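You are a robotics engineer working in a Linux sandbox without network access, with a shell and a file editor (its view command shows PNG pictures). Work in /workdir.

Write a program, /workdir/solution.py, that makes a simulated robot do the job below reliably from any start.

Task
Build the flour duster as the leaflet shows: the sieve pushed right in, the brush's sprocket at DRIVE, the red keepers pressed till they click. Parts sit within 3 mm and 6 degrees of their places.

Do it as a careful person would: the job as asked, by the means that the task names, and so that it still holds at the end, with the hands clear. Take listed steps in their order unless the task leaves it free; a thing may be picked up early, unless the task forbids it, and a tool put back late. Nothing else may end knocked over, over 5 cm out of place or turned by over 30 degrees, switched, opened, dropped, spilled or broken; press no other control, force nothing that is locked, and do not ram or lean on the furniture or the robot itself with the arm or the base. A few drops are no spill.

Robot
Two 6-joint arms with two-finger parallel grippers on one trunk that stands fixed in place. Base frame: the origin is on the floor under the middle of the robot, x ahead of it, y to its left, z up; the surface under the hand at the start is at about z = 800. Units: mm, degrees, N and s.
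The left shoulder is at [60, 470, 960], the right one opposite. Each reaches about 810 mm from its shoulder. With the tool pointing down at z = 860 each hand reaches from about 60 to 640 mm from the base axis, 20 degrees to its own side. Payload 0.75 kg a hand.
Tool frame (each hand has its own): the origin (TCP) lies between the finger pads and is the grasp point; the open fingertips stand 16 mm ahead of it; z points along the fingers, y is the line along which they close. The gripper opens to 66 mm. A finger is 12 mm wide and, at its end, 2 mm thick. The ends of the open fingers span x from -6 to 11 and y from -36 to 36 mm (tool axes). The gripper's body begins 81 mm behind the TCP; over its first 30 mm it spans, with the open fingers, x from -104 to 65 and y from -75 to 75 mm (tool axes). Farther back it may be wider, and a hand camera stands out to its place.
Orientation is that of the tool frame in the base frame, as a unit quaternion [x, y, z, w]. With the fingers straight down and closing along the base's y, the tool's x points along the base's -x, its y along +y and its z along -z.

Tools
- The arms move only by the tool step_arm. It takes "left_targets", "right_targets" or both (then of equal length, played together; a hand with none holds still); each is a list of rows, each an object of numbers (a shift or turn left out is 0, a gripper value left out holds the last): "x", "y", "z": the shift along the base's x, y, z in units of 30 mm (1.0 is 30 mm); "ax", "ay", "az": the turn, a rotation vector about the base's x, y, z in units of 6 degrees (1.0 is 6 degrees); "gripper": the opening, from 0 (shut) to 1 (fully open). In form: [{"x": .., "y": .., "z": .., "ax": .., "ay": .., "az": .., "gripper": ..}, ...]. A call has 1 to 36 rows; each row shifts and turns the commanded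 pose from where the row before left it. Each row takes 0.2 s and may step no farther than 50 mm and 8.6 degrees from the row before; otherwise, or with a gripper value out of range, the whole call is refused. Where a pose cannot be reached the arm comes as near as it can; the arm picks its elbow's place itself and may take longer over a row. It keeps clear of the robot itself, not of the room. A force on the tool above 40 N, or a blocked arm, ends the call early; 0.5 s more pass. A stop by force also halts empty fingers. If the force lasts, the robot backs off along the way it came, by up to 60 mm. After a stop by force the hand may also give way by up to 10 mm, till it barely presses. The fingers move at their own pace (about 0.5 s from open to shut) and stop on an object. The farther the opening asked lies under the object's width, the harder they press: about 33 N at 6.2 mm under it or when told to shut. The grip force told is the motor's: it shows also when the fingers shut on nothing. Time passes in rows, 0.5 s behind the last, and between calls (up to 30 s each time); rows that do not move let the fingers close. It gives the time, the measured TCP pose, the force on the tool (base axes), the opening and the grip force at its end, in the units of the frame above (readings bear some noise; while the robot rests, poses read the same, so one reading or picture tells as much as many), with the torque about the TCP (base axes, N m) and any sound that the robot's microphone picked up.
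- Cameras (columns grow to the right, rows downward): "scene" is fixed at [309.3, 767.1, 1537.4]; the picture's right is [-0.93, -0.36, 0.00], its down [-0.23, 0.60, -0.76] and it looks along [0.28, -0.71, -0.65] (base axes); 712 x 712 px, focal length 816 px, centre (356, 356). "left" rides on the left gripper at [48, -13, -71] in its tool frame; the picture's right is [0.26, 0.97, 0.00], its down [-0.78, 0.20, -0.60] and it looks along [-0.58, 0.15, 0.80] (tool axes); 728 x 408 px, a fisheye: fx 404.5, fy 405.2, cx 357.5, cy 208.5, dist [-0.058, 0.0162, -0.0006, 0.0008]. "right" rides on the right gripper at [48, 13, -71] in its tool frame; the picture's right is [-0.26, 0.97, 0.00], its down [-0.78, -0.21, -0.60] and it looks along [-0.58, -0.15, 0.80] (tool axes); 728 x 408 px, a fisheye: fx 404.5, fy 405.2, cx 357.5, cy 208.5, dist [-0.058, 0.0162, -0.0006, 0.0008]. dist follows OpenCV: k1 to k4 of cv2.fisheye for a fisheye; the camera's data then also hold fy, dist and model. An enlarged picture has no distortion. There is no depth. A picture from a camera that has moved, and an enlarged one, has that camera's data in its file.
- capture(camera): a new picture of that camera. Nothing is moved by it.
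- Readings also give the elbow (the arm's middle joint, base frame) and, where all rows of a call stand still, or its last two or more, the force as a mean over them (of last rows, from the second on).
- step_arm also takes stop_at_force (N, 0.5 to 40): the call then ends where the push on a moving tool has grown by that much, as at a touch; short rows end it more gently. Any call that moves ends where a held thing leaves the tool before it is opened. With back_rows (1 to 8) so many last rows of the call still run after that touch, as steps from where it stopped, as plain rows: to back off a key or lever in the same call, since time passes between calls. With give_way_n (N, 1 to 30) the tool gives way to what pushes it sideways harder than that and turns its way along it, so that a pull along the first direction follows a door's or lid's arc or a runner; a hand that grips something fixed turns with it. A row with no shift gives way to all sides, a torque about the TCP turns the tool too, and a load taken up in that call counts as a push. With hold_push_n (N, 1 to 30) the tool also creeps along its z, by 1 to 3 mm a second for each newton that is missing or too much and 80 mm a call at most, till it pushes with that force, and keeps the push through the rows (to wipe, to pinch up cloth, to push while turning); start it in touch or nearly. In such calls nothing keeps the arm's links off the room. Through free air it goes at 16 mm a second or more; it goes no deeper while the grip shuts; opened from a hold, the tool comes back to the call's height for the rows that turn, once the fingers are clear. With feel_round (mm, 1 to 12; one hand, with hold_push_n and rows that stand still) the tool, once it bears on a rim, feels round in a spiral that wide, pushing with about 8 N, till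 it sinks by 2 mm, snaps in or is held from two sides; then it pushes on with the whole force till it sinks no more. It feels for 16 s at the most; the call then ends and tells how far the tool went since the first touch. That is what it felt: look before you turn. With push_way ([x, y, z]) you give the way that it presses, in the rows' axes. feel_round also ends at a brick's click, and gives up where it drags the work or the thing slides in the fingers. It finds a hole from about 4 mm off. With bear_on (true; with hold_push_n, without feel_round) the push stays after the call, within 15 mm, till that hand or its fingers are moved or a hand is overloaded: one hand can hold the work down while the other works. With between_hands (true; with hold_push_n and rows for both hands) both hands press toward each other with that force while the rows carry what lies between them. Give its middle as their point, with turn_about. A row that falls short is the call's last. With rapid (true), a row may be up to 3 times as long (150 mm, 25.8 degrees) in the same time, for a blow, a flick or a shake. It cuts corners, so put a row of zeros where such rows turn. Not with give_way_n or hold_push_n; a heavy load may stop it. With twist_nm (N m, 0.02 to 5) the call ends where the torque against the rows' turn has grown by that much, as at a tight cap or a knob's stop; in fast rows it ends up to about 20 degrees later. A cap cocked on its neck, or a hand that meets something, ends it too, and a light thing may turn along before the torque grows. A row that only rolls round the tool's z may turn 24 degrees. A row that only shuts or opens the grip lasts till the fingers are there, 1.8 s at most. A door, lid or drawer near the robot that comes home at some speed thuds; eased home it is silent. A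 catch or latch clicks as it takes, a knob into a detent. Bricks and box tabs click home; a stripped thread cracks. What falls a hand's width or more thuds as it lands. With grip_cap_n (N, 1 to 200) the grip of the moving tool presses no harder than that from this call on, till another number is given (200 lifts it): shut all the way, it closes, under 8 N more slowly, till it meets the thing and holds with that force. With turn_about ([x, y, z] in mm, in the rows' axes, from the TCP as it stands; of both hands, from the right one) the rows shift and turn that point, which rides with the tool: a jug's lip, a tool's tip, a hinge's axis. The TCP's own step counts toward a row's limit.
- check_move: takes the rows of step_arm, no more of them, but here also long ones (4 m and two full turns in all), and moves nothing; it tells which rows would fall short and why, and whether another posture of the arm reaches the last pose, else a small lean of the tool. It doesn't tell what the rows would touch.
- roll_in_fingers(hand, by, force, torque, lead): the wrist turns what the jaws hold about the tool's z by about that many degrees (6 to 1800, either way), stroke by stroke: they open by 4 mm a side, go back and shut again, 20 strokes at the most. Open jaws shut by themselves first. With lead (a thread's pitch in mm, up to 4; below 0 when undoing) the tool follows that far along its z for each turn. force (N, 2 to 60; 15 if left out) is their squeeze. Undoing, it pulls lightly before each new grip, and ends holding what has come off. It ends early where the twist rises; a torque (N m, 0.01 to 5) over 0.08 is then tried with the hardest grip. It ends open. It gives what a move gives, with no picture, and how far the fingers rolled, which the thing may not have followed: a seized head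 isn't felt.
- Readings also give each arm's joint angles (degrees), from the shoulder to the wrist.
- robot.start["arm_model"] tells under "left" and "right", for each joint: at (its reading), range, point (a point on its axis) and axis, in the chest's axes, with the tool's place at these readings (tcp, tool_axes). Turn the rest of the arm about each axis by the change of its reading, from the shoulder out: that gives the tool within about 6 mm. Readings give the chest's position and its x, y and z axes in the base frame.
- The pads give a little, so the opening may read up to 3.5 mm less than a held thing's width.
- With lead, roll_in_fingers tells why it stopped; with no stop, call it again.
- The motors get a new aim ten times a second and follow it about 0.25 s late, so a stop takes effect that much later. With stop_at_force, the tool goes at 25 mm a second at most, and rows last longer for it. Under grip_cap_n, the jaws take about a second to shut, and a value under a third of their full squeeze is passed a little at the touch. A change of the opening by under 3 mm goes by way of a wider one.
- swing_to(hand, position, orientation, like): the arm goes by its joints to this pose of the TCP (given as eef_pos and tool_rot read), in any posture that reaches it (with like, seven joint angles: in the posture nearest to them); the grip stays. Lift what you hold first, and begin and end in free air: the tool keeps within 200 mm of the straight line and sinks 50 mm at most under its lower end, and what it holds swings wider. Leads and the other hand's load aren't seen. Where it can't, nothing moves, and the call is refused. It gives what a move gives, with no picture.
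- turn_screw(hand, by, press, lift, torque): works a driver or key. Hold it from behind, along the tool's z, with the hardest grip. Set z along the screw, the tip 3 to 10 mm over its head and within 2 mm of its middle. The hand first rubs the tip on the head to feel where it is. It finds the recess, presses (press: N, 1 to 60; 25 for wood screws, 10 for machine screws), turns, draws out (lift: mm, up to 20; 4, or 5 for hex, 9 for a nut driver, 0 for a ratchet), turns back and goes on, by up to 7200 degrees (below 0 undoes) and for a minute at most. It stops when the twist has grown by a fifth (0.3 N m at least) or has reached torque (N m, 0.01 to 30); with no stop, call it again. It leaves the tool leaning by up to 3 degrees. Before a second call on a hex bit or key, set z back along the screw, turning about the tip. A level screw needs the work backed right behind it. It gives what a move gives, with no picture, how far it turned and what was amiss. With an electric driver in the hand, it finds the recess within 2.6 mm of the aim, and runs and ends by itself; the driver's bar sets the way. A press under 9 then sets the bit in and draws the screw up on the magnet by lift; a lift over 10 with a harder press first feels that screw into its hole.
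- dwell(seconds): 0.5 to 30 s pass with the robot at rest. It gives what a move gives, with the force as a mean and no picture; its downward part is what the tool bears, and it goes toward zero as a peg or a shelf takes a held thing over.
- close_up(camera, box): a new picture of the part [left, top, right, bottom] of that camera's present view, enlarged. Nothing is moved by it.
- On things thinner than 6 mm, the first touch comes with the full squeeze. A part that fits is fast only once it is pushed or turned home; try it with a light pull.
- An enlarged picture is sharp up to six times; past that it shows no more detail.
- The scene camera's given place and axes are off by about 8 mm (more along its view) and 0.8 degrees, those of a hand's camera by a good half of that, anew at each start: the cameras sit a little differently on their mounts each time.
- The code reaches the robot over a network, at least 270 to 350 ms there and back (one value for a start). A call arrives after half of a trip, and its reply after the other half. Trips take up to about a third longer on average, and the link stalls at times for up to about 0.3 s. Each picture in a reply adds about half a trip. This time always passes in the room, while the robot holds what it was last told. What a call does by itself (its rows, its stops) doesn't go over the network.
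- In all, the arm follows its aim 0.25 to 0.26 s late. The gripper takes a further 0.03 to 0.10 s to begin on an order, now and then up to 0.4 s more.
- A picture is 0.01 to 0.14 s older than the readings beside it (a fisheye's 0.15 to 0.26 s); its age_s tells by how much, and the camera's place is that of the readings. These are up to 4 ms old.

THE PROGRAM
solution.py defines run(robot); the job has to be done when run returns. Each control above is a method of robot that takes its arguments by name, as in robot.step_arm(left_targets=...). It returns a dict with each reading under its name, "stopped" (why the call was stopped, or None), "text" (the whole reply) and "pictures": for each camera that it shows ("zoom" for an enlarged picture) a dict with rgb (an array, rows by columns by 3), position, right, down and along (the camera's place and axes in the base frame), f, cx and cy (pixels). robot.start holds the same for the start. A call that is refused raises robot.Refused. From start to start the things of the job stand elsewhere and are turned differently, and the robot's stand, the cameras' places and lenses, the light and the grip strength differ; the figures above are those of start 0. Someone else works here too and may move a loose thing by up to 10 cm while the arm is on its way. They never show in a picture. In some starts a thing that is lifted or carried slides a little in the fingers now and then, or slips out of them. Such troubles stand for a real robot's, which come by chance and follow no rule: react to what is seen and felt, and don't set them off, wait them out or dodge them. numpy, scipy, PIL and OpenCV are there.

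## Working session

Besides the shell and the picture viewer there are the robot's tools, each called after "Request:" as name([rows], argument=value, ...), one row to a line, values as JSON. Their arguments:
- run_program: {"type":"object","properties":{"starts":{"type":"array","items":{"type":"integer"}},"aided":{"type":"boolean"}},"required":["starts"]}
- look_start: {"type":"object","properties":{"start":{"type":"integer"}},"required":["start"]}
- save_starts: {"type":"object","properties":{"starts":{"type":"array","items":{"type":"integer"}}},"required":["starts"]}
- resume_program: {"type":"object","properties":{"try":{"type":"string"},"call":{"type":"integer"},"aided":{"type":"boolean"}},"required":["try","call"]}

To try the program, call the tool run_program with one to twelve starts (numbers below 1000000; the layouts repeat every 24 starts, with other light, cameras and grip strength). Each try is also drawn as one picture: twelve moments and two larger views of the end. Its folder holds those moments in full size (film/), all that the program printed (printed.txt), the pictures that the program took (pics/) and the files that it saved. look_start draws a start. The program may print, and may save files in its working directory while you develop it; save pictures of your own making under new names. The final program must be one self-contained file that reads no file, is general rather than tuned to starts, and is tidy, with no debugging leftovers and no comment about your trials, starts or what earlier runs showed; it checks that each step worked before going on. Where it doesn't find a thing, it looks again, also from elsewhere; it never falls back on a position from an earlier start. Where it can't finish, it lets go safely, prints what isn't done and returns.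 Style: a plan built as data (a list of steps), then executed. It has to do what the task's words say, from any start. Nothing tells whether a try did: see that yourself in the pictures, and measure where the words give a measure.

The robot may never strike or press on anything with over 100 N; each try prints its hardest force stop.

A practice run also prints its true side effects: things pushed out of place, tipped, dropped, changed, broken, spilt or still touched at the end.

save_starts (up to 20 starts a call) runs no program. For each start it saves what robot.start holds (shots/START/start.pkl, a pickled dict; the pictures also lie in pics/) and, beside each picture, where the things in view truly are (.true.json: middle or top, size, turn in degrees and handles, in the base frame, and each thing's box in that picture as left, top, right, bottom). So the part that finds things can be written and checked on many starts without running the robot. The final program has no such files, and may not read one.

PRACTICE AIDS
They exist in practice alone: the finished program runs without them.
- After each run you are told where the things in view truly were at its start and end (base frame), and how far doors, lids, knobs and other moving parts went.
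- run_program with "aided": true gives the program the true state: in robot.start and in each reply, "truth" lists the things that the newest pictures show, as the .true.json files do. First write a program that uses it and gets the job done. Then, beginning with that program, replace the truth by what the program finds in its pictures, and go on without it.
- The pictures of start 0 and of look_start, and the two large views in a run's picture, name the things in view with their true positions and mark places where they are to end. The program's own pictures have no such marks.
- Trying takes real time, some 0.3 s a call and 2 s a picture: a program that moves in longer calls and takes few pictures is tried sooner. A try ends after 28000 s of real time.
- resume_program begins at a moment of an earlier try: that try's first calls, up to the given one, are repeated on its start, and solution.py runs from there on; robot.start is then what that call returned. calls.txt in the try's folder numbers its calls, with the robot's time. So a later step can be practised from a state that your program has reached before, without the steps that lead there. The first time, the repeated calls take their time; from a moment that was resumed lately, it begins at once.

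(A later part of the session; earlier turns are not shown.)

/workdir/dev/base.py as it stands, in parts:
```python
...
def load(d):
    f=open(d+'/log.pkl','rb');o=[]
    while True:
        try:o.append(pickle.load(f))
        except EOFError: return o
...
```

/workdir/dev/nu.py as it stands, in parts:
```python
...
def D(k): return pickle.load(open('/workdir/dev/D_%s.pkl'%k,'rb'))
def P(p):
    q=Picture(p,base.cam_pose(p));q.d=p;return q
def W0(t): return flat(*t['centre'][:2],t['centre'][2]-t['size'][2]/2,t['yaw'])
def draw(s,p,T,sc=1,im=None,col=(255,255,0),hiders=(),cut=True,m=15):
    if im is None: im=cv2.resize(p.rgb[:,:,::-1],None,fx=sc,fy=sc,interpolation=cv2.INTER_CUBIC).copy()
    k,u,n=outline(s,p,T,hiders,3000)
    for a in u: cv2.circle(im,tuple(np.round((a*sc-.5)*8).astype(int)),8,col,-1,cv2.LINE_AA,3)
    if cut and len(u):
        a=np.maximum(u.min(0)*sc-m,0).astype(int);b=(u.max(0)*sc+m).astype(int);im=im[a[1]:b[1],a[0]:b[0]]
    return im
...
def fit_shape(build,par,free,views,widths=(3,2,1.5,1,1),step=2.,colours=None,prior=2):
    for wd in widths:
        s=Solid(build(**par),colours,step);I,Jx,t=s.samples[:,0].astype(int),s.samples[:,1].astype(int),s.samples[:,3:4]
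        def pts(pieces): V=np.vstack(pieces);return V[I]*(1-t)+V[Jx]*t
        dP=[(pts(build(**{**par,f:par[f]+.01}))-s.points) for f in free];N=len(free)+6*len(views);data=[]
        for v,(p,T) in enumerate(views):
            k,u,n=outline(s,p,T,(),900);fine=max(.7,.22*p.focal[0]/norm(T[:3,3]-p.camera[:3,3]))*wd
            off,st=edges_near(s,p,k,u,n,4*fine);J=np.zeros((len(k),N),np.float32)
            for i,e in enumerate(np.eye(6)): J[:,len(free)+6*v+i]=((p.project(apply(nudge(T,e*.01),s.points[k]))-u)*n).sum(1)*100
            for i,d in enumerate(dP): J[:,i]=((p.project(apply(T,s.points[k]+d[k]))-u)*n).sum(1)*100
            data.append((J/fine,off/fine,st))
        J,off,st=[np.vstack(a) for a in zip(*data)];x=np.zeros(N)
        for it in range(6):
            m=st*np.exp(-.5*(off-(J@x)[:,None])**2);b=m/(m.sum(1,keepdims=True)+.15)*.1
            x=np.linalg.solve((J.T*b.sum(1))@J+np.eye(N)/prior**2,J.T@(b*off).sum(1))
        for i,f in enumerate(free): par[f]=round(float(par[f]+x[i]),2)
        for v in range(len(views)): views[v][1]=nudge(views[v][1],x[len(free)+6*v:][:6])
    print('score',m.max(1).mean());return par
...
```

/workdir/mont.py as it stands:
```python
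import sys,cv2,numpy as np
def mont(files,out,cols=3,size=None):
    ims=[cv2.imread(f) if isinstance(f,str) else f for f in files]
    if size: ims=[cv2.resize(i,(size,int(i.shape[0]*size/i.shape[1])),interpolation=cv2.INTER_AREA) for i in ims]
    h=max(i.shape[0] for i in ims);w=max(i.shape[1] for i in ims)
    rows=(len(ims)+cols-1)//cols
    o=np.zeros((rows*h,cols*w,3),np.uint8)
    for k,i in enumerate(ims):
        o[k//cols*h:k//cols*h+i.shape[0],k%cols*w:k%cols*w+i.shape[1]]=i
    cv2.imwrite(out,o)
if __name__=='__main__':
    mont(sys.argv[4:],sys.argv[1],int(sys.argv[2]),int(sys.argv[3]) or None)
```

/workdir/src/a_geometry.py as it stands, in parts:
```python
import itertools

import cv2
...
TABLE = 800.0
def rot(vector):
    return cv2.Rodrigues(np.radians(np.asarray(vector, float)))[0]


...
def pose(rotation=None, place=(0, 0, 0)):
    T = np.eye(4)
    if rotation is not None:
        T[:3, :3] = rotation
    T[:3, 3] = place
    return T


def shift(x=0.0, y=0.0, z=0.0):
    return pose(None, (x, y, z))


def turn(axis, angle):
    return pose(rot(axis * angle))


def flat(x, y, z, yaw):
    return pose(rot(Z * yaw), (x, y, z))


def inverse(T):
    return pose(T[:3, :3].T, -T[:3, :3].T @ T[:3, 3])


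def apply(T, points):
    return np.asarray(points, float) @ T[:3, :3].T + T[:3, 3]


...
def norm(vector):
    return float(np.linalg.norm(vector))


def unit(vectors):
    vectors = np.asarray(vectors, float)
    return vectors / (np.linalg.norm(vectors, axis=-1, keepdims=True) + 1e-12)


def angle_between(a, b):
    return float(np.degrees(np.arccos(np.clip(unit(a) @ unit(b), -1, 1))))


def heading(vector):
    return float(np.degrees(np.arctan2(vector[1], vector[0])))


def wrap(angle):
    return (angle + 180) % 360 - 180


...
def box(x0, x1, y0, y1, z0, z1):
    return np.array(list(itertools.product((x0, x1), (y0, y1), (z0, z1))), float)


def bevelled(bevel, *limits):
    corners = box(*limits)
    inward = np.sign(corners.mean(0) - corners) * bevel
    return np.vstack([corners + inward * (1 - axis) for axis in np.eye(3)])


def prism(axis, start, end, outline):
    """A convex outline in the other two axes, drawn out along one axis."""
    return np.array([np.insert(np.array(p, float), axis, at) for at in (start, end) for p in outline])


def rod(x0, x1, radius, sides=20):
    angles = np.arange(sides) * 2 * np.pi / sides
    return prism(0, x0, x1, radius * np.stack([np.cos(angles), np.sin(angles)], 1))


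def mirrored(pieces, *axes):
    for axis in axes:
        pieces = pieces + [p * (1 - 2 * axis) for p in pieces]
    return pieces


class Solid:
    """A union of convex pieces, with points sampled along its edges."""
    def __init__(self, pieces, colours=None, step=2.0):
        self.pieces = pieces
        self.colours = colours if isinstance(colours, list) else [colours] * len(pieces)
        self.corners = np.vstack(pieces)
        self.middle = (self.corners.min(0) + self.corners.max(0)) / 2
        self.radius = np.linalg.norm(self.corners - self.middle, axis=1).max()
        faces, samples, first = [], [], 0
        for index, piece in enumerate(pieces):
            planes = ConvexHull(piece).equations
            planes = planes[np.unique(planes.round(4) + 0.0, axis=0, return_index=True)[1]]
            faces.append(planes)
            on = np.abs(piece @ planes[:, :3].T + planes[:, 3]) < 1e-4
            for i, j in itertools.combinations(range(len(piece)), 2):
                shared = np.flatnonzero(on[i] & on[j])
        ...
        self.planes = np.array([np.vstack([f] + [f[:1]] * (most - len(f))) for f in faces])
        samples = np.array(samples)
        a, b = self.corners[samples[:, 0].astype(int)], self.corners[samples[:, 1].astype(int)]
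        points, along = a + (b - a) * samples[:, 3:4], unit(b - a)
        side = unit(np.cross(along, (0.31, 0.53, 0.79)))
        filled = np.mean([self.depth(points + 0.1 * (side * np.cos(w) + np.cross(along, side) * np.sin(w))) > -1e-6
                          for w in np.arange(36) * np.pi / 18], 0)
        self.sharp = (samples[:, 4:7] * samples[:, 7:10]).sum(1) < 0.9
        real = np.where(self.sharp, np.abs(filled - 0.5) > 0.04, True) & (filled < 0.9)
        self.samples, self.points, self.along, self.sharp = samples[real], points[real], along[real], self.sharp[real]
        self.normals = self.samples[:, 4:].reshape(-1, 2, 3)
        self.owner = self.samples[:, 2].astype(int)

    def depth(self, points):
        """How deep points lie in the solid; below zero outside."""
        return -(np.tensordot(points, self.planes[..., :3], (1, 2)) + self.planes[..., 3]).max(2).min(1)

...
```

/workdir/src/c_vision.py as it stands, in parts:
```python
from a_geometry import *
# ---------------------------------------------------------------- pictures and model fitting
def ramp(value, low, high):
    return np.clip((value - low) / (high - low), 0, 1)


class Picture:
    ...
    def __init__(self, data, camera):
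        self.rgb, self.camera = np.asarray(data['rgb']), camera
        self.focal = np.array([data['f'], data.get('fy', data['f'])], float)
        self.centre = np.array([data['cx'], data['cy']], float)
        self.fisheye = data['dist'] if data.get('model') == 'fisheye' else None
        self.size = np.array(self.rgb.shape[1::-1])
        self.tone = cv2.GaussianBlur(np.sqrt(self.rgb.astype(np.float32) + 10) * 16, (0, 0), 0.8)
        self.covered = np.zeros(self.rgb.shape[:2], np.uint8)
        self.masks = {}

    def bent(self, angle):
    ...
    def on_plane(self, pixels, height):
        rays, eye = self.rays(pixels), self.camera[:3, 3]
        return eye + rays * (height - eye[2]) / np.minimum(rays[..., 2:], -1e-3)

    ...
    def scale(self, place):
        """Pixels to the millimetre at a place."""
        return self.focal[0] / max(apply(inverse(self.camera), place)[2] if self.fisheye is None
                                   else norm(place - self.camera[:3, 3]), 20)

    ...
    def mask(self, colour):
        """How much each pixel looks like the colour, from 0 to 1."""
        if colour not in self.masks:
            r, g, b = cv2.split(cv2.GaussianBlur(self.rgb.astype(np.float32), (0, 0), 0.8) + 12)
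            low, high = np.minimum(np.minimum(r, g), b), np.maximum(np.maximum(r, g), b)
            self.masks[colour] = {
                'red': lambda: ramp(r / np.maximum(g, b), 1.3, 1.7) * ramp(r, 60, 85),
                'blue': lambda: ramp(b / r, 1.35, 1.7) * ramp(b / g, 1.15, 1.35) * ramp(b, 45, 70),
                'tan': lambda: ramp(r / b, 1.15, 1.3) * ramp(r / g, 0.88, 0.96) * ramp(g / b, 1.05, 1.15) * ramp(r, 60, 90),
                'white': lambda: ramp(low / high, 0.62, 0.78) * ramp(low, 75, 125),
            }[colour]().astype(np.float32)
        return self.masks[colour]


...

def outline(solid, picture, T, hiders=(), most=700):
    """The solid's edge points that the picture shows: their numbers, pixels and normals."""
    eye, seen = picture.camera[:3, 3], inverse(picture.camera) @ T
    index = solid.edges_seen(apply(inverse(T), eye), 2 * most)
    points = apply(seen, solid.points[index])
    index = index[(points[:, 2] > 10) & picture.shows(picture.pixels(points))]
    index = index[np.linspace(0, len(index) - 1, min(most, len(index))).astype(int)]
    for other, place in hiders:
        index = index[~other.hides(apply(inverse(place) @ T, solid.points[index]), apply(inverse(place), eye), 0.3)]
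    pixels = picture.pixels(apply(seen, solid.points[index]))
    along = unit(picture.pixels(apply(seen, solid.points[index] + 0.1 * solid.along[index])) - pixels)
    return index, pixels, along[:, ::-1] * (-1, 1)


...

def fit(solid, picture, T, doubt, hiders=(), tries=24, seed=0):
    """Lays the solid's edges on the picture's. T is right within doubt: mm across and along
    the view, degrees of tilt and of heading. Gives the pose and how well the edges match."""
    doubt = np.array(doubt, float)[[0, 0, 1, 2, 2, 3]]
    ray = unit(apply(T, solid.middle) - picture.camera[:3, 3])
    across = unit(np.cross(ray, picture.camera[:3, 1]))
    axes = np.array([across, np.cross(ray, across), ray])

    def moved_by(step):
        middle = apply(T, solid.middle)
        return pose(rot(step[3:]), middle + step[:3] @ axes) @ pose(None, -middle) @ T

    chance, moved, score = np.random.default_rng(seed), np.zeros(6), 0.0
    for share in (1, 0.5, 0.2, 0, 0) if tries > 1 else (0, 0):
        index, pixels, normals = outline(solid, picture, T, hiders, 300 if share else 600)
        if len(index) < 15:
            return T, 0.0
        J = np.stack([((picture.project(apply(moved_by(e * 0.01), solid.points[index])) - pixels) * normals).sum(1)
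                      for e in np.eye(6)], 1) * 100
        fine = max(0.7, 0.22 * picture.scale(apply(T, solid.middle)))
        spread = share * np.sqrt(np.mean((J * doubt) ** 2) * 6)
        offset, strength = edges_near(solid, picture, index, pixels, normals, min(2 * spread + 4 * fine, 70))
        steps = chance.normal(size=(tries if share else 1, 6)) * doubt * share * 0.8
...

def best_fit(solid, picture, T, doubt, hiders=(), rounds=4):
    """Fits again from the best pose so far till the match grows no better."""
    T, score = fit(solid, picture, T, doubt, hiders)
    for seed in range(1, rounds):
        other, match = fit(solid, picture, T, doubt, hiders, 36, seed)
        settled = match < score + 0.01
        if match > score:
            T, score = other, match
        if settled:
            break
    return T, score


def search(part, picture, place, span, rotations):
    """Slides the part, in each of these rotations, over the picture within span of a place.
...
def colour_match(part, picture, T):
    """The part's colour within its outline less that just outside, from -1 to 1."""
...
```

```bash
cd /workdir/src; cat > b_models.py <<'E'
from a_geometry import *
# ---------------------------------------------------------------- the hand and the parts

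Grip = collections.namedtuple('Grip', 'pose width opening cost')
PAD = np.array([2.2, 0, 11])
WIDE = 66.0

WEDGE = np.vstack([box(-2.83, 7.2, 0, 1.53, 16, 16), box(-20.1, 16.06, 4.99, 22.94, -30, -30)])[::2]
KNUCKLE = np.vstack([WEDGE[4:], box(-31, 25, 6, 26, -76, -53)])
FINGERS = [Solid([WEDGE * (1, side, 1), KNUCKLE * (1, side, 1)], step=3) for side in (1, -1)]
PALM = Solid([box(-104, 65, -75, 75, -200, -81), box(-35, 35, -75, 75, -81, -76), box(32, 60, -32, 32, -81, -68)], step=12)
FINGER_EDGES = Solid(mirrored([WEDGE + (0, WIDE / 2, 0)], Y), step=1).only(lambda points: points[:, 2] > -24)
BOARD = Solid([box(-131, 131, -131, 131, 0, 8)], step=8)


def hand_at(T, opening):
    return [(FINGERS[0], T @ shift(y=opening / 2)), (FINGERS[1], T @ shift(y=-opening / 2)), (PALM, T)]


def grips(places, closing, width, tilts, cost=0.0, down=-Z, spare=16):
    """Tool poses in a part's frame: the pads at a place, tilted about the line along which they close."""
    found = []
    for place, y, tilt in itertools.product(places, (closing, -closing), tilts):
        z = rot(closing * tilt) @ down
        R = np.array([np.cross(y, z), y, z]).T
        found.append(Grip(pose(R, place - R @ PAD), width, min(width + spare, WIDE), cost))
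    return found


def turns(rests, step, upto=360):
    return [rot(Z * yaw) @ R for R in rests for yaw in np.arange(0, upto, step)]


class Part:
    """A kind of part: its shape and look, how it can lie and how it can be gripped."""

    def __init__(self, pieces, colours, area, rotations, grips, step=2.0, twins=(), lookalikes=(), rests=(), round_=False):
        self.solid = Solid(pieces, colours, step)
        self.colour = next((c for c in self.solid.colours if c), None)
        self.coloured = [p for p, c in zip(pieces, self.solid.colours) if c == self.colour]
        self.area, self.rotations, self.grips, self.round = area, rotations, grips, round_
        self.twins = [np.eye(4), *twins]
        self.lookalikes = [pose(R, self.solid.middle - R @ self.solid.middle) for R in lookalikes]
        self.rests = [np.eye(3), *rests]

    def tidy(self, T):
        """The same pose without the roll that a round part does not show."""
        if not self.round:
            return T
        side = unit(np.cross(Z, T[:3, 0]))
        return pose(np.array([T[:3, 0], side, np.cross(T[:3, 0], side)]).T, T[:3, 3])


def slider(top):
    """The flanges and core that bearings and keepers share, chamfered at the foot."""
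    flange = prism(1, -16, 16, [(7.6, 0), (5.7, 0), (4.4, 1.3), (4.4, top), (7.6, top)])
    core = prism(0, -4.4, 4.4, [(side * y, z) for side in (1, -1) for y, z in ((10.3, 0), (11.6, 1.3), (11.6, top))])
    return mirrored([flange], X) + [core]


UPRIGHT, HALF_TURN = np.eye(3), turn(Z, 180)
LYING = [rot(Y * 90), rot(X * 90)]
ANY_WAY = (turns([UPRIGHT, rot(X * 180)] + [rot(axis * 20) for axis in (X, -X, Y, -Y)], 15, 180) + turns(LYING, 15))
ALL_ROUND = np.arange(-180, 180, 7.5)
ASLANT = [tilt for tilt in ALL_ROUND if 29 < abs(tilt) % 180 < 151]
FROM_ABOVE = np.arange(-52.5, 53, 7.5)

TROUGH = Part(
    mirrored([box(90, 98, 12, 31, 42.3, 88)], X, Y)
    + mirrored([box(88, 120, -60, 60, 5, 10), box(90, 98, -31, 31, 10, 42.3), box(85, 90, -28, 28, 23, 27),
                box(85, 90, -28, 28, 33.2, 36.6), prism(2, 24.7, 36.2, [(90, -31), (98, -31), (98, -52), (94, -52)])], X)
    + [box(-90, 90, 28, 31, 22.7, 88), box(-90, 90, -31, -28, 37, 88),
       prism(0, -90, 90, [(-28, 23), (-28, 27), (-42, 27), (-52, 24.6), (-52, 23)])],
    None, 0, turns([UPRIGHT], 6),
    grips([(x, 0, 79) for x in (-40, 0, 40)], Y, 62, FROM_ABOVE)
    + grips([(x, y, 79) for x in (-35, 0, 35) for y in (-29.5, 29.5)], Y, 3, FROM_ABOVE, 2, spare=20)
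    + grips([(x, y, 79) for x in (-66, 66) for y in (-29.5, 29.5)], Y, 3, FROM_ABOVE, 3, spare=20)
    + grips([(x, y, 79) for x in (-94, 94) for y in (-20, 20)], X, 8, FROM_ABOVE, 4),
    lookalikes=[rot(Z * 180)])

SIEVE = Part(
    [prism(2, 0.5, 3.6, [(side * x, y) for side in (1, -1) for x, y in ((89, -8), (89, 47.5), (86, 51.3))]),
     box(-85.8, 85.8, -11, -8, 0.5, 12), box(-16, 16, -52, -11, 0.5, 14)],
    [None, None, 'blue'], 1600, turns([UPRIGHT], 7.5),
    grips([(0, y, 9) for y in (-38, -28)], X, 32, FROM_ABOVE)
    + grips([(x, -9.5, 12) for x in (-72, -45, 45, 72)], Y, 3, FROM_ABOVE, 8, spare=14))

BEARING = Part(
    slider(10) + mirrored([box(4.4, 7.6, 6.46, 16, 10, 18.2)], X, Y)
    + mirrored([prism(0, -4.4, 4.4, [(4.33, 10), (11.6, 10), (11.6, 18.2), (6.33, 18.2), (4.33, 15.5)])], Y),
    'white', 550, ANY_WAY,
    grips([(0, 0, 7.5)], X, 15.2, ALL_ROUND) + grips([(0, 0, 9.3)], X, 15.2, ALL_ROUND, 1)
    + grips([(0, 0, 9.3)], Y, 32, ASLANT, 2),
    1.0, [HALF_TURN], [rot(X * 180), rot(Y * 180)], LYING)

KEEPER = Part(
    slider(27), 'red', 900, ANY_WAY,
    grips([(0, 0, 22.5)], X, 15.2, FROM_ABOVE) + grips([(0, 0, 13.5)], X, 15.2, ALL_ROUND, 1)
    + grips([(0, 0, 13.5)], Y, 32, ASLANT, 2),
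    1.0, [HALF_TURN], [rot(X * 180), rot(X * 90), rot(X * -90)], LYING)

BRUSH = Part(
    [rod(-70, 70, 20.6), rod(-84.1, 84.1, 7), rod(-106.8, 116.2, 4), rod(107.5, 111, 17)],
    ['tan', None, None, None], 5700, turns([UPRIGHT], 7.5),
    [grip for roll in (0, -20, 20, -40, 40)
     for grip in grips([(0, 0, 0)], rot(X * roll) @ Y, 41.2, FROM_ABOVE, abs(roll) / 10, rot(X * roll) @ -Z, 20)],
    lookalikes=[rot(Z * 180)], round_=True)

LID = Part(
    [box(-99, 99, -32, 32, 8, 11), box(-88, 88, -26, 26, 0, 8), bevelled(1.5, -27, 27, -6.8, 6.8, 10, 32)],
    'blue', 10000, turns([UPRIGHT], 7.5, 180),
    grips([(0, 0, 22)], Y, 13.6, FROM_ABOVE, spare=20) + grips([(x, 0, 22) for x in (-16, 16)], Y, 13.6, FROM_ABOVE, 2)
    + grips([(0, 0, 22)], X, 54, FROM_ABOVE, 2),
    twins=[HALF_TURN])
E
python - <<'E'
import re
s=open('a_geometry.py').read()
s=s.replace("import itertools\n","import collections\nimport itertools\n")
s=s.replace("""        real = np.where(self.sharp, np.abs(filled - 0.5) > 0.04, True) & (filled < 0.9)
        self.samples, self.points, self.along, self.sharp = samples[real], points[real], along[real], self.sharp[real]
        self.normals = self.samples[:, 4:].reshape(-1, 2, 3)
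        self.owner = self.samples[:, 2].astype(int)
""","""        self.samples, self.points, self.along = samples, points, along
        self.only(lambda _: np.where(self.sharp, np.abs(filled - 0.5) > 0.04, True) & (filled < 0.9))
        self.skin = np.vstack([self.corners, self.points[::max(1, int(2.5 / step))]])

    def only(self, test):
        \"\"\"Keeps the edge points that pass the test.\"\"\"
        keep = test(self.points)
        self.samples, self.points, self.along, self.sharp = (
            values[keep] for values in (self.samples, self.points, self.along, self.sharp))
        self.normals = self.samples[:, 4:].reshape(-1, 2, 3)
        self.owner = self.samples[:, 2].astype(int)
        return self
""")
s=s.replace("""        self.middle = (self.corners.min(0) + self.corners.max(0)) / 2
""","""        self.low, self.high = self.corners.min(0), self.corners.max(0)
        self.middle = (self.low + self.high) / 2
""")
s+='''

def clearance(these, those, enough=20.0):
    """The least gap between two lists of (solid, pose), as far as it is under enough."""
    least = enough
    for one, other in itertools.product(these, those):
        if norm(apply(one[1], one[0].middle) - apply(other[1], other[0].middle)) < one[0].radius + other[0].radius + least:
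            for (solid, T), (skin, S) in ((one, other), (other, one)):
                points = apply(inverse(T) @ S, skin.skin)
                points = points[((points > solid.low - least) & (points < solid.high + least)).all(1)]
                if len(points):
                    least = min(least, -solid.depth(points).max())
                if least < 0:
                    return least
    return least


def corners_of(solids):
    return np.vstack([apply(T, solid.corners) for solid, T in solids])
'''
open('a_geometry.py','w').write(s)
s=open('c_vision.py').read()
s=s.replace("from a_geometry import *","from b_models import *")
s=s.replace("""        self.masks = {}
""","""        self.masks, self.hiders = {}, []
""")
s=s.replace("""                'white': lambda""","""                'green': lambda: ramp(g / r, 1.25, 1.5) * ramp(g / b, 1.03, 1.15) * ramp(b / r, 0.85, 1.0) * ramp(g, 45, 65),
                'white': lambda""")
s=s.replace("def outline(solid, picture, T, hiders=(), most=700):","def outline(solid, picture, T, most):")
s=s.replace("for other, place in hiders:","for other, place in picture.hiders:")
s=s.replace("def fit(solid, picture, T, doubt, hiders=(), tries=24, seed=0):","def fit(solid, picture, T, doubt, tries=24, seed=0):")
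s=s.replace("outline(solid, picture, T, hiders, 300 if share else 600)","outline(solid, picture, T, 300 if share else 600)")
s=s.replace("def best_fit(solid, picture, T, doubt, hiders=(), rounds=4):","def best_fit(solid, picture, T, doubt, rounds=4):")
s=s.replace("T, score = fit(solid, picture, T, doubt, hiders)","T, score = fit(solid, picture, T, doubt)")
s=s.replace("fit(solid, picture, T, doubt, hiders, 36, seed)","fit(solid, picture, T, doubt, 36, seed)")
s+='''

def rating(part, picture, T, edges):
    """How well the picture bears out a pose; a part that is really there gets 1 or more."""
    if part.colour is None:
        return edges / 0.33
    return edges / 0.6 + colour_match(part, picture, T) / 0.95


def track(part, picture, T, doubt, rounds=3):
    """The rating and pose of a part that is known to be near T."""
    T, edges = best_fit(part.solid, picture, T, doubt, rounds)
    return rating(part, picture, T, edges), T


def recognise(part, picture, place, span, rotations=None):
    """The rating and pose of a part that lies within span of a place, whichever way round."""
    small = part.solid.radius < 50
    rough, fine = ((1.5, 8, 7, 7), (1, 4, 4, 4)) if small else ((4, 14, 4, 4), (2, 6, 2, 2))
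    guesses = search(part, picture, place, span, rotations or part.rotations)[:6 if small else 3]
    best = max((track(part, picture, T, rough, 1) for _, T in guesses), key=first)
    best = track(part, picture, best[1], fine)
    return max([best] + [track(part, picture, best[1] @ other, fine, 2) for other in part.lookalikes], key=first)


def blobs(part, picture):
    """Places on the table where the picture shows about as much of the part's colour as the part has."""
    mask = picture.mask(part.colour) * (picture.covered == 0)
    if part.colour == 'white':
        grey = cv2.GaussianBlur(picture.rgb.min(2), (0, 0), 0.8)
        mask = mask * (cv2.morphologyEx(grey, cv2.MORPH_TOPHAT, np.ones((41, 41), np.uint8)) > 45)
    mask = cv2.morphologyEx((mask > 0.4).astype(np.uint8), cv2.MORPH_CLOSE, np.ones((3, 3), np.uint8))
    _, _, stats, middles = cv2.connectedComponentsWithStats(mask)
    found = []
    for area, middle in zip(stats[1:, cv2.CC_STAT_AREA], middles[1:]):
        place = picture.on_plane(middle + 0.5, TABLE + 20)
        odd = abs(np.log(area / picture.scale(place) ** 2 / part.area))
        if odd < 1.3 and 200 < place[0] < 830 and abs(place[1]) < 620:
            found.append((odd, place))
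    return [place for _, place in sorted(found, key=first)]


def boards_in(picture):
    """The poses of the green boards."""
    mask = cv2.morphologyEx((picture.mask('green') > 0.5).astype(np.uint8), cv2.MORPH_OPEN, np.ones((3, 3), np.uint8))
    points = picture.on_plane(np.argwhere(mask)[:, ::-1] + 0.5, TABLE + 5)[:, :2]
    points = points[(points[:, 0] > 350) & (points[:, 0] < 900) & (np.abs(points[:, 1]) < 600)]
    found = []
    while len(points) > 2000:
        best = (0,)
        for yaw in np.arange(0, 90, 1.5):
            R = rot(Z * yaw)[:2, :2]
            turned = points @ R
            origin = turned.min(0) - 140
            cells = ((turned - origin) / 3).astype(int)
            counts = np.zeros(cells.max(0) + 48, np.float32)
            np.add.at(counts, tuple(cells.T), 1)
            inside = sum(cv2.boxFilter(counts, -1, (side, side), normalize=False) for side in (83, 87, 91))
            at = np.unravel_index(inside.argmax(), inside.shape)
            best = max(best, (inside[at], yaw, *(R @ (origin + 3 * np.array(at) + 1.5))))
        T = flat(best[2], best[3], TABLE, best[1])
        taken = np.abs((points - T[:2, 3]) @ T[:2, :2]).max(1) < 150
        if taken.sum() / picture.scale(T[:3, 3]) ** 2 < 10000:
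            break
        found.append(T)
        points = points[~taken]
    return found
'''
open('c_vision.py','w').write(s)
s=open('a_geometry.py').read()
s=s.replace('''def wrap(angle):''','''def first(entry):
    return entry[0]


def wrap(angle):''')
open('a_geometry.py','w').write(s)
s=open('../dev/nu.py').read()
s=s.replace("outline(s,p,T,hiders,3000)","outline(s,p,T,3000)").replace("outline(s,p,T,(),900)","outline(s,p,T,900)")
open('../dev/nu.py','w').write(s)
E
cd ../dev; cat > t24.py <<'E'
from nu import *
V=pickle.load(open('D_park.pkl','rb'));L=pickle.load(open('layouts.pkl','rb'))
names={'drawer':SIEVE,'shaft bearing':BEARING,'keeper':KEEPER,'roller':BRUSH,'duster lid':LID}
ims=[]
for s,o in sorted(V.items()):
    p=P(o['scene'][0]);t0=time.time()
    t=L[s][0]
    F=sorted([f for x in (420,540,660) for y in (-120,0,120) for f in search(TROUGH,p,np.array([x,y,TABLE+46.]),70,TROUGH.rotations[:30:1])[:2]],key=first,reverse=True)
    e=F[0][1][:3,3]-W0(t)[:3,3]
    other=[f[0] for f in F if norm(f[1][:2,3]-F[0][1][:2,3])>60][0]
    print(s,'tr %.2f/%.2f'%(F[0][0],other),e[:2].round(),'%.0f'%(wrap(2*(heading(F[0][1][:,0])-t['yaw']))/2),'%.1fs'%(time.time()-t0),end=' | ')
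    for n,part in names.items():
        tr=[np.array(t['centre']) for t in L[s] if t['name'].endswith(n)]
        B=blobs(part,p);print(n[-4:],''.join('T' if min(norm((b-e-c)[:2]) for c in tr)<(60 if part is SIEVE else 35) else '.' for b in B),end=' ')
    t0=time.time();B=boards_in(p);print(len(B),'%.1fs'%(time.time()-t0))
    im=p.rgb[:,:,::-1].copy()
    for T in B: draw(BOARD,p,T,1,im,cut=False)
    draw(TROUGH.solid,p,F[0][1],1,im,cut=False);ims.append(im[100:])
mont(ims,'/workdir/v/a.png',4,400)
E
python t24.py
```

```text
0 tr 0.45/0.26 [-11.  10.] 3 1.0s | awer T ring .TT... eper TT ller T  lid T 2 2.6s
2 tr 0.44/0.27 [-30. -23.] -2 1.4s | awer .T ring T..T... eper TT. ller T.  lid T 2 1.7s
3 tr 0.46/0.32 [-14.   6.] 1 1.0s | awer T ring .T.T..... eper TT. ller T.  lid T 2 1.9s
4 tr 0.44/0.32 [ -8. -32.] 2 0.9s | awer T ring .T.T....... eper TT. ller ..  lid T 2 1.0s
5 tr 0.44/0.29 [-39. -13.] -3 1.0s | awer T ring .TT.... eper TT. ller .  lid T 2 1.0s
9 tr 0.41/0.31 [-21.  22.] 0 0.8s | awer T. ring TT... eper TT ller T  lid . 2 2.0s
11 tr 0.45/0.29 [ -5. -18.] -1 0.9s | awer T ring ...T....... eper TT. ller T  lid T 2 1.5s
12 tr 0.47/0.29 [-3. 30.] 2 1.0s | awer T ring TT.. eper TT ller T  lid T 2 2.5s
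13 tr 0.37/0.27 [15. -7.] -3 0.8s | awer T ring T.T....... eper TT. ller .  lid T 2 0.8s
15 tr 0.46/0.29 [ 4. -6.] 0 1.4s | awer T ring .TT... eper TT ller T  lid T 2 1.9s
16 tr 0.50/0.31 [-16.   0.] 0 0.9s | awer T ring TT..... eper TT.. ller T  lid T 2 1.2s
17 tr 0.58/0.29 [-23.  -6.] -1 0.8s | awer .T ring T..T eper TT. ller T  lid T 2 2.1s
18 tr 0.47/0.29 [-1. -6.] 1 0.9s | awer T ring TT. eper TT ller T  lid T 2 2.4s
19 tr 0.45/0.30 [-10.   9.] -1 2.1s | awer T. ring T.T.... eper TT. ller T..  lid T 2 2.1s
20 tr 0.42/0.29 [-6. 26.] -4 0.9s | awer T ring T.T......... eper TT. ller ...  lid T 2 1.1s
22 tr 0.46/0.29 [  5. -14.] 0 0.9s | awer T ring ..TT.... eper TT ller T..  lid T 2 1.7s
```

View /workdir/v/a.png

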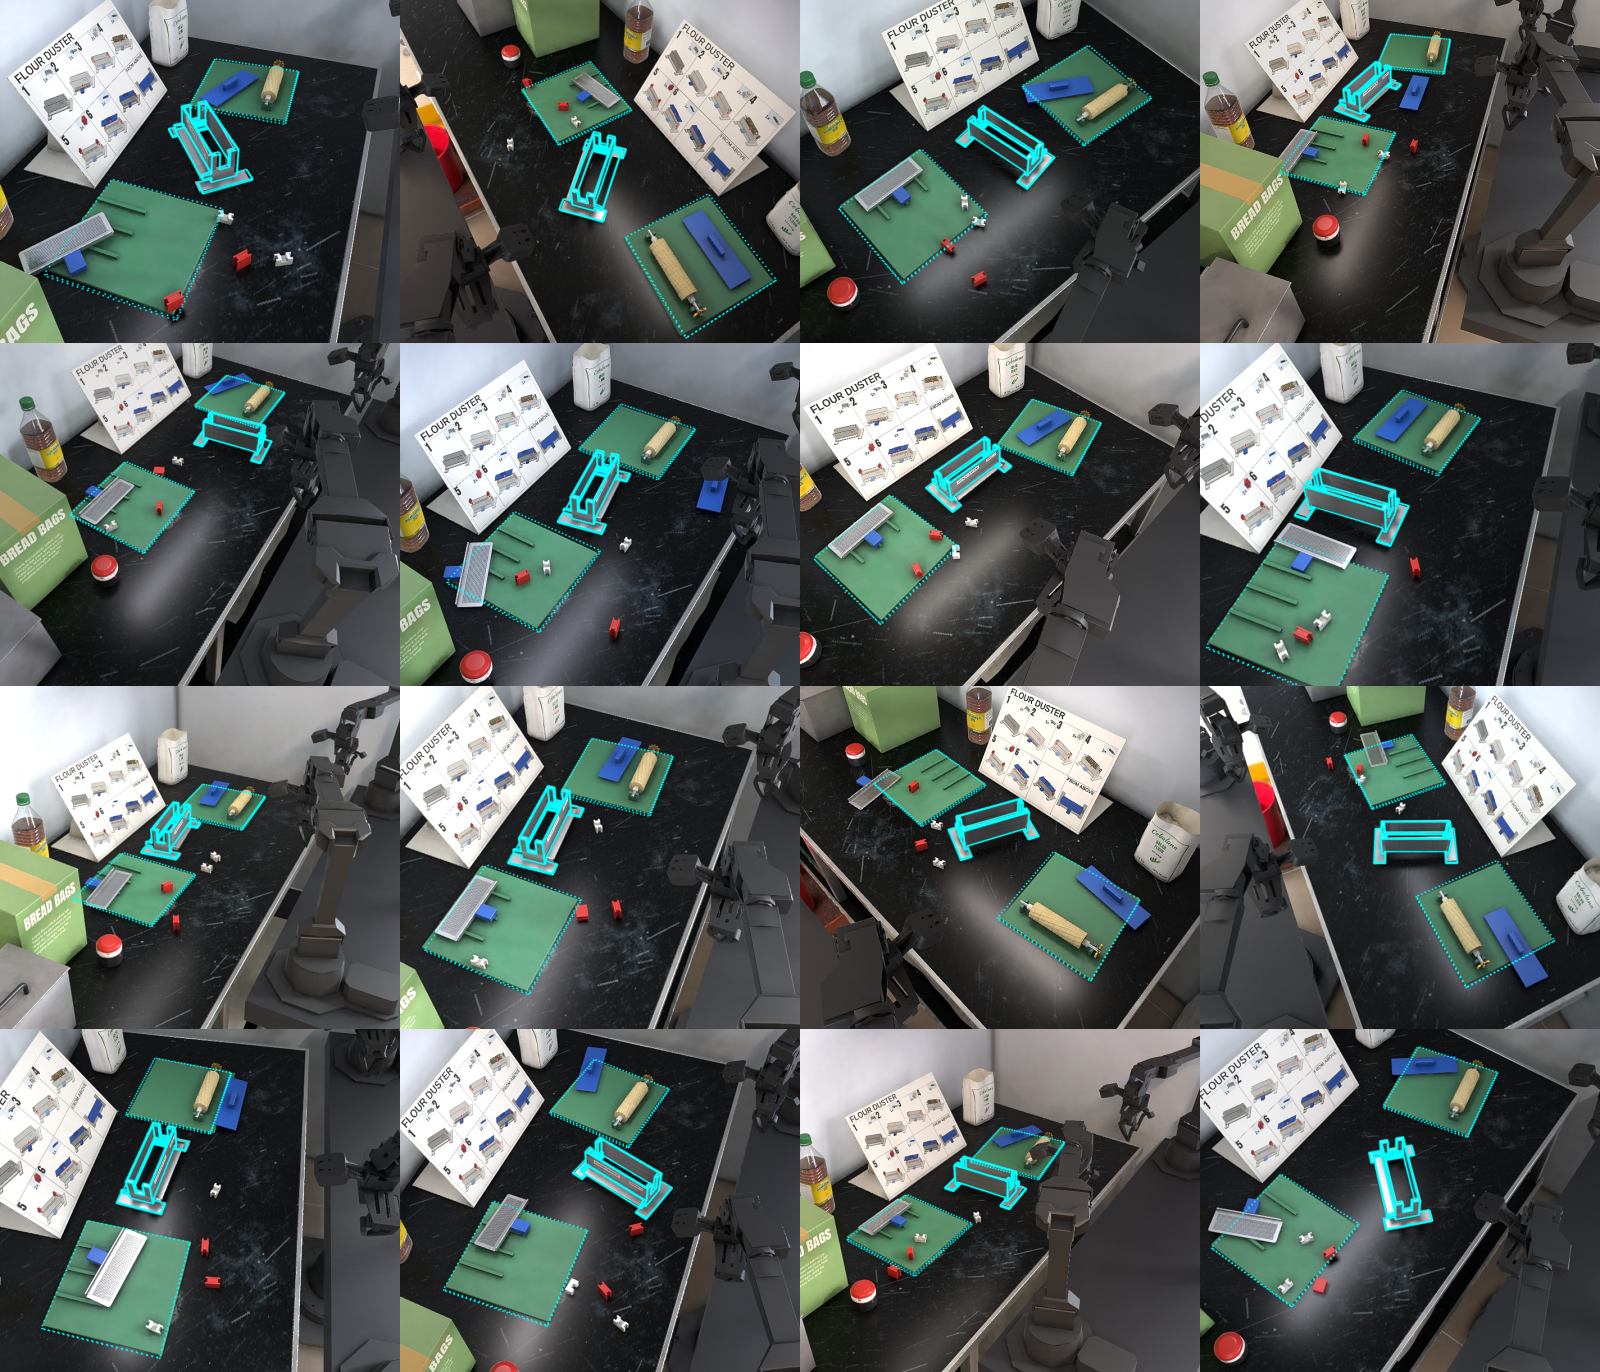

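```bash
cd /workdir/dev; cat > t25.py <<'E'
from nu import *
def go(key,part,span,step=1):
    o=[];t0=time.time();V=D(key)[::step]
    for d in V:
        p=P(d);t=d['t'];place=np.array(t['centre'],float) if part.solid.radius>50 and key[0]=='h' else p.on_plane(p.size/2,t['centre'][2])
        q,T=recognise(part,p,place,span)
        alt=[track(part,p,T@o_,(2,6,2,2) if part.solid.radius>50 else (1,4,4,4),2)[0] for o_ in part.lookalikes]
        per=360 if len(part.twins)==1 else 180
        ye=(heading(T[:,0])-t['yaw']+per/2)%per-per/2;te=angle_between(T[:3,2],Z)-t['tilt']*(part is not BRUSH)
        if part is BRUSH: te=0
        o.append('%.1f%s%s'%(q,'/%.1f'%max(alt) if alt else '',' !y%.0f t%.0f'%(ye,te) if abs(ye)>12 and t['tilt']<60 or abs(te)>12 else ''))
    print(key,'%.1fs'%((time.time()-t0)/len(V)),' '.join(o),flush=True)
for k in sys.argv[1:]:
    go(k,{'trough':TROUGH,'drawer':SIEVE,'bearing':BEARING,'keeper':KEEPER,'roller':BRUSH,'dusterlid':LID}[k[6:]],25 if k[6:] in('bearing','keeper') else 60,2 if k=='hzoom_trough' else 1)
E
(python t25.py hzoom_trough szoom_trough hzoom_drawer szoom_drawer hzoom_roller szoom_roller > /tmp/a.txt &
python t25.py hzoom_bearing szoom_bearing hzoom_keeper szoom_keeper hzoom_dusterlid szoom_dusterlid > /tmp/b.txt; wait); cat /tmp/a.txt /tmp/b.txt
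```

```text
hzoom_trough 2.0s 1.4/1.3 1.6/1.5 !y-178 t4 1.3/1.2 1.5/1.4 1.3/1.2 0.9/1.2 !y-179 t3 1.2/1.0 0.6/0.5 1.6/1.1 1.6/1.1 1.9/1.2 1.6/1.3 1.6/1.4 1.6/1.0 1.7/1.0 1.5/1.1 1.6/1.2 1.4/1.1 1.5/1.5 1.3/1.2 1.3/1.3 1.7/1.2 1.5/1.3 1.6/1.0 1.6/1.1 1.6/1.4 1.7/1.2 1.2/1.2 1.2/1.1 0.7/0.5 1.7/1.2 1.6/1.4 1.5/1.1 1.6/1.6 1.6/1.3 1.4/1.3 1.6/1.2 1.6/1.1 1.5/1.3 1.4/1.1 1.6/1.1 1.4/1.3 1.4/1.3 1.4/1.4 !y-178 t5 1.6/1.3 1.2/1.1 1.2/1.0 !y-179 t1 1.4/1.4
szoom_trough 2.0s 1.8/1.6 1.6/1.4 1.6/1.2 1.8/1.1 1.7/1.6 1.8/1.3 1.6/1.5 1.8/1.3 1.8/1.3 1.7/1.4 1.7/1.5 1.5/1.2 1.9/1.3 1.7/1.2 1.7/1.5 1.7/1.5
hzoom_drawer 1.0s 1.8 2.0 1.7 1.7 1.8 1.7 1.8 1.8 1.8 1.4 1.8 1.9 1.9 1.8 1.8 1.4
szoom_drawer 0.9s 1.9 1.9 1.8 1.7 1.9 1.6 1.7 1.7 1.7 1.7 1.9 1.9 1.8 1.7 1.8 1.9
hzoom_roller 1.3s 1.9/1.7 !y-179 t0 1.7/1.3 1.7/1.3 1.6/1.4 1.8/1.3 1.5/1.4 1.8/1.4 1.5/1.3 1.6/1.2 1.6/1.2 1.8/1.3 1.4/1.3 1.9/1.4 1.8/1.2 1.8/1.2 1.8/1.4
szoom_roller 1.4s 1.6/1.2 1.6/1.3 1.6/1.4 1.3/1.1 1.5/1.4 1.6/1.5 1.5/1.4 1.8/1.2 1.7/1.2 1.6/1.5 1.6/1.2 1.8/1.2 0.7/0.6 1.7/1.3 1.5/1.3 1.5/1.5
hzoom_bearing 3.9s 2.0/1.3 1.9/1.3 1.9/1.3 2.0/1.3 1.8/1.3 1.9/1.4 2.0/1.3 1.9/1.2 0.4/0.2 !y18 t167 1.9/1.3 1.9/1.4 2.0/1.5 2.1/1.4 1.9/1.3 2.0/1.4 1.9/1.6 2.1/1.3 1.7/1.2 2.1/1.7 1.8/1.2 2.1/1.3 1.9/1.3 1.8/1.2 2.1/1.3 1.6/0.8 2.0/1.3 1.9/1.1 1.7/1.3 1.9/1.6 1.9/1.5 1.9/1.4 2.0/1.4 2.0/1.7 2.0/1.3 1.9/1.7 2.0/1.3 1.9/1.3
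szoom_bearing 2.8s 1.5/1.0 1.9/1.3 1.7/1.2 2.0/1.5 1.9/1.3 1.9/1.2 1.6/1.1 0.8/0.8 !y-72 t21 1.9/1.3 2.1/1.3 1.9/1.3 2.1/1.9 1.5/1.1 1.6/1.2 1.9/1.3 2.0/1.3 1.7/1.2 1.8/1.4 2.0/1.6 1.7/1.4 1.7/1.3 1.6/1.0 0.7/0.6 !y53 t91 0.8/0.7 !y-78 t89 1.7/1.1 1.9/1.5 1.7/1.3 2.0/1.8 1.7/1.2 1.6/1.1 2.0/1.8 1.7/1.2
hzoom_keeper 3.6s 2.2/1.8 2.1/1.8 2.2/1.9 2.1/1.8 2.1/1.7 2.1/2.0 2.3/2.2 2.0/1.9 2.3/1.9 2.3/1.8 2.0/1.9 2.2/1.8 2.1/1.8 1.9/1.8 2.0/1.9 2.1/2.0 1.9/1.8 2.1/1.7 2.2/1.7 2.2/1.7 2.2/1.8 0.5/0.5 !y-56 t88 2.3/1.7 2.0/1.6 2.1/1.7 2.2/1.7 2.2/1.9 2.2/1.7 2.1/1.8 1.9/1.7 2.1/1.8 2.2/1.9 2.1/1.8 2.4/1.9 2.0/1.7 2.2/1.8 2.1/1.7 2.1/1.8 2.2/1.7 2.1/1.8 2.3/1.8
szoom_keeper 3.4s 2.2/1.9 2.3/1.9 2.2/1.8 2.0/2.0 2.1/1.8 2.1/1.8 2.0/1.8 1.0/1.2 2.1/1.7 2.1/1.7 2.1/1.8 1.8/1.5 2.0/1.9 2.1/1.7 2.2/1.7 2.2/1.8 1.6/1.4 2.0/1.6 1.9/1.6 2.1/1.8 2.1/1.7 2.1/1.6 0.8/0.7 !y-63 t63 1.3/1.1 !y1 t20 2.3/1.7 2.1/1.9 2.1/1.8 2.0/1.8 2.2/1.7 1.9/1.6 2.2/1.9 2.0/1.6
hzoom_dusterlid 0.9s 1.5 1.7 1.7 1.7 1.6 1.6 1.4 1.5 1.8 1.8 1.7 1.7 1.8 1.8 1.9 1.9
szoom_dusterlid 1.0s 1.6 1.8 1.7 1.6 1.6 1.6 1.6 1.8 1.8 1.9 1.7 1.9 1.5 1.7 1.7 1.2
```

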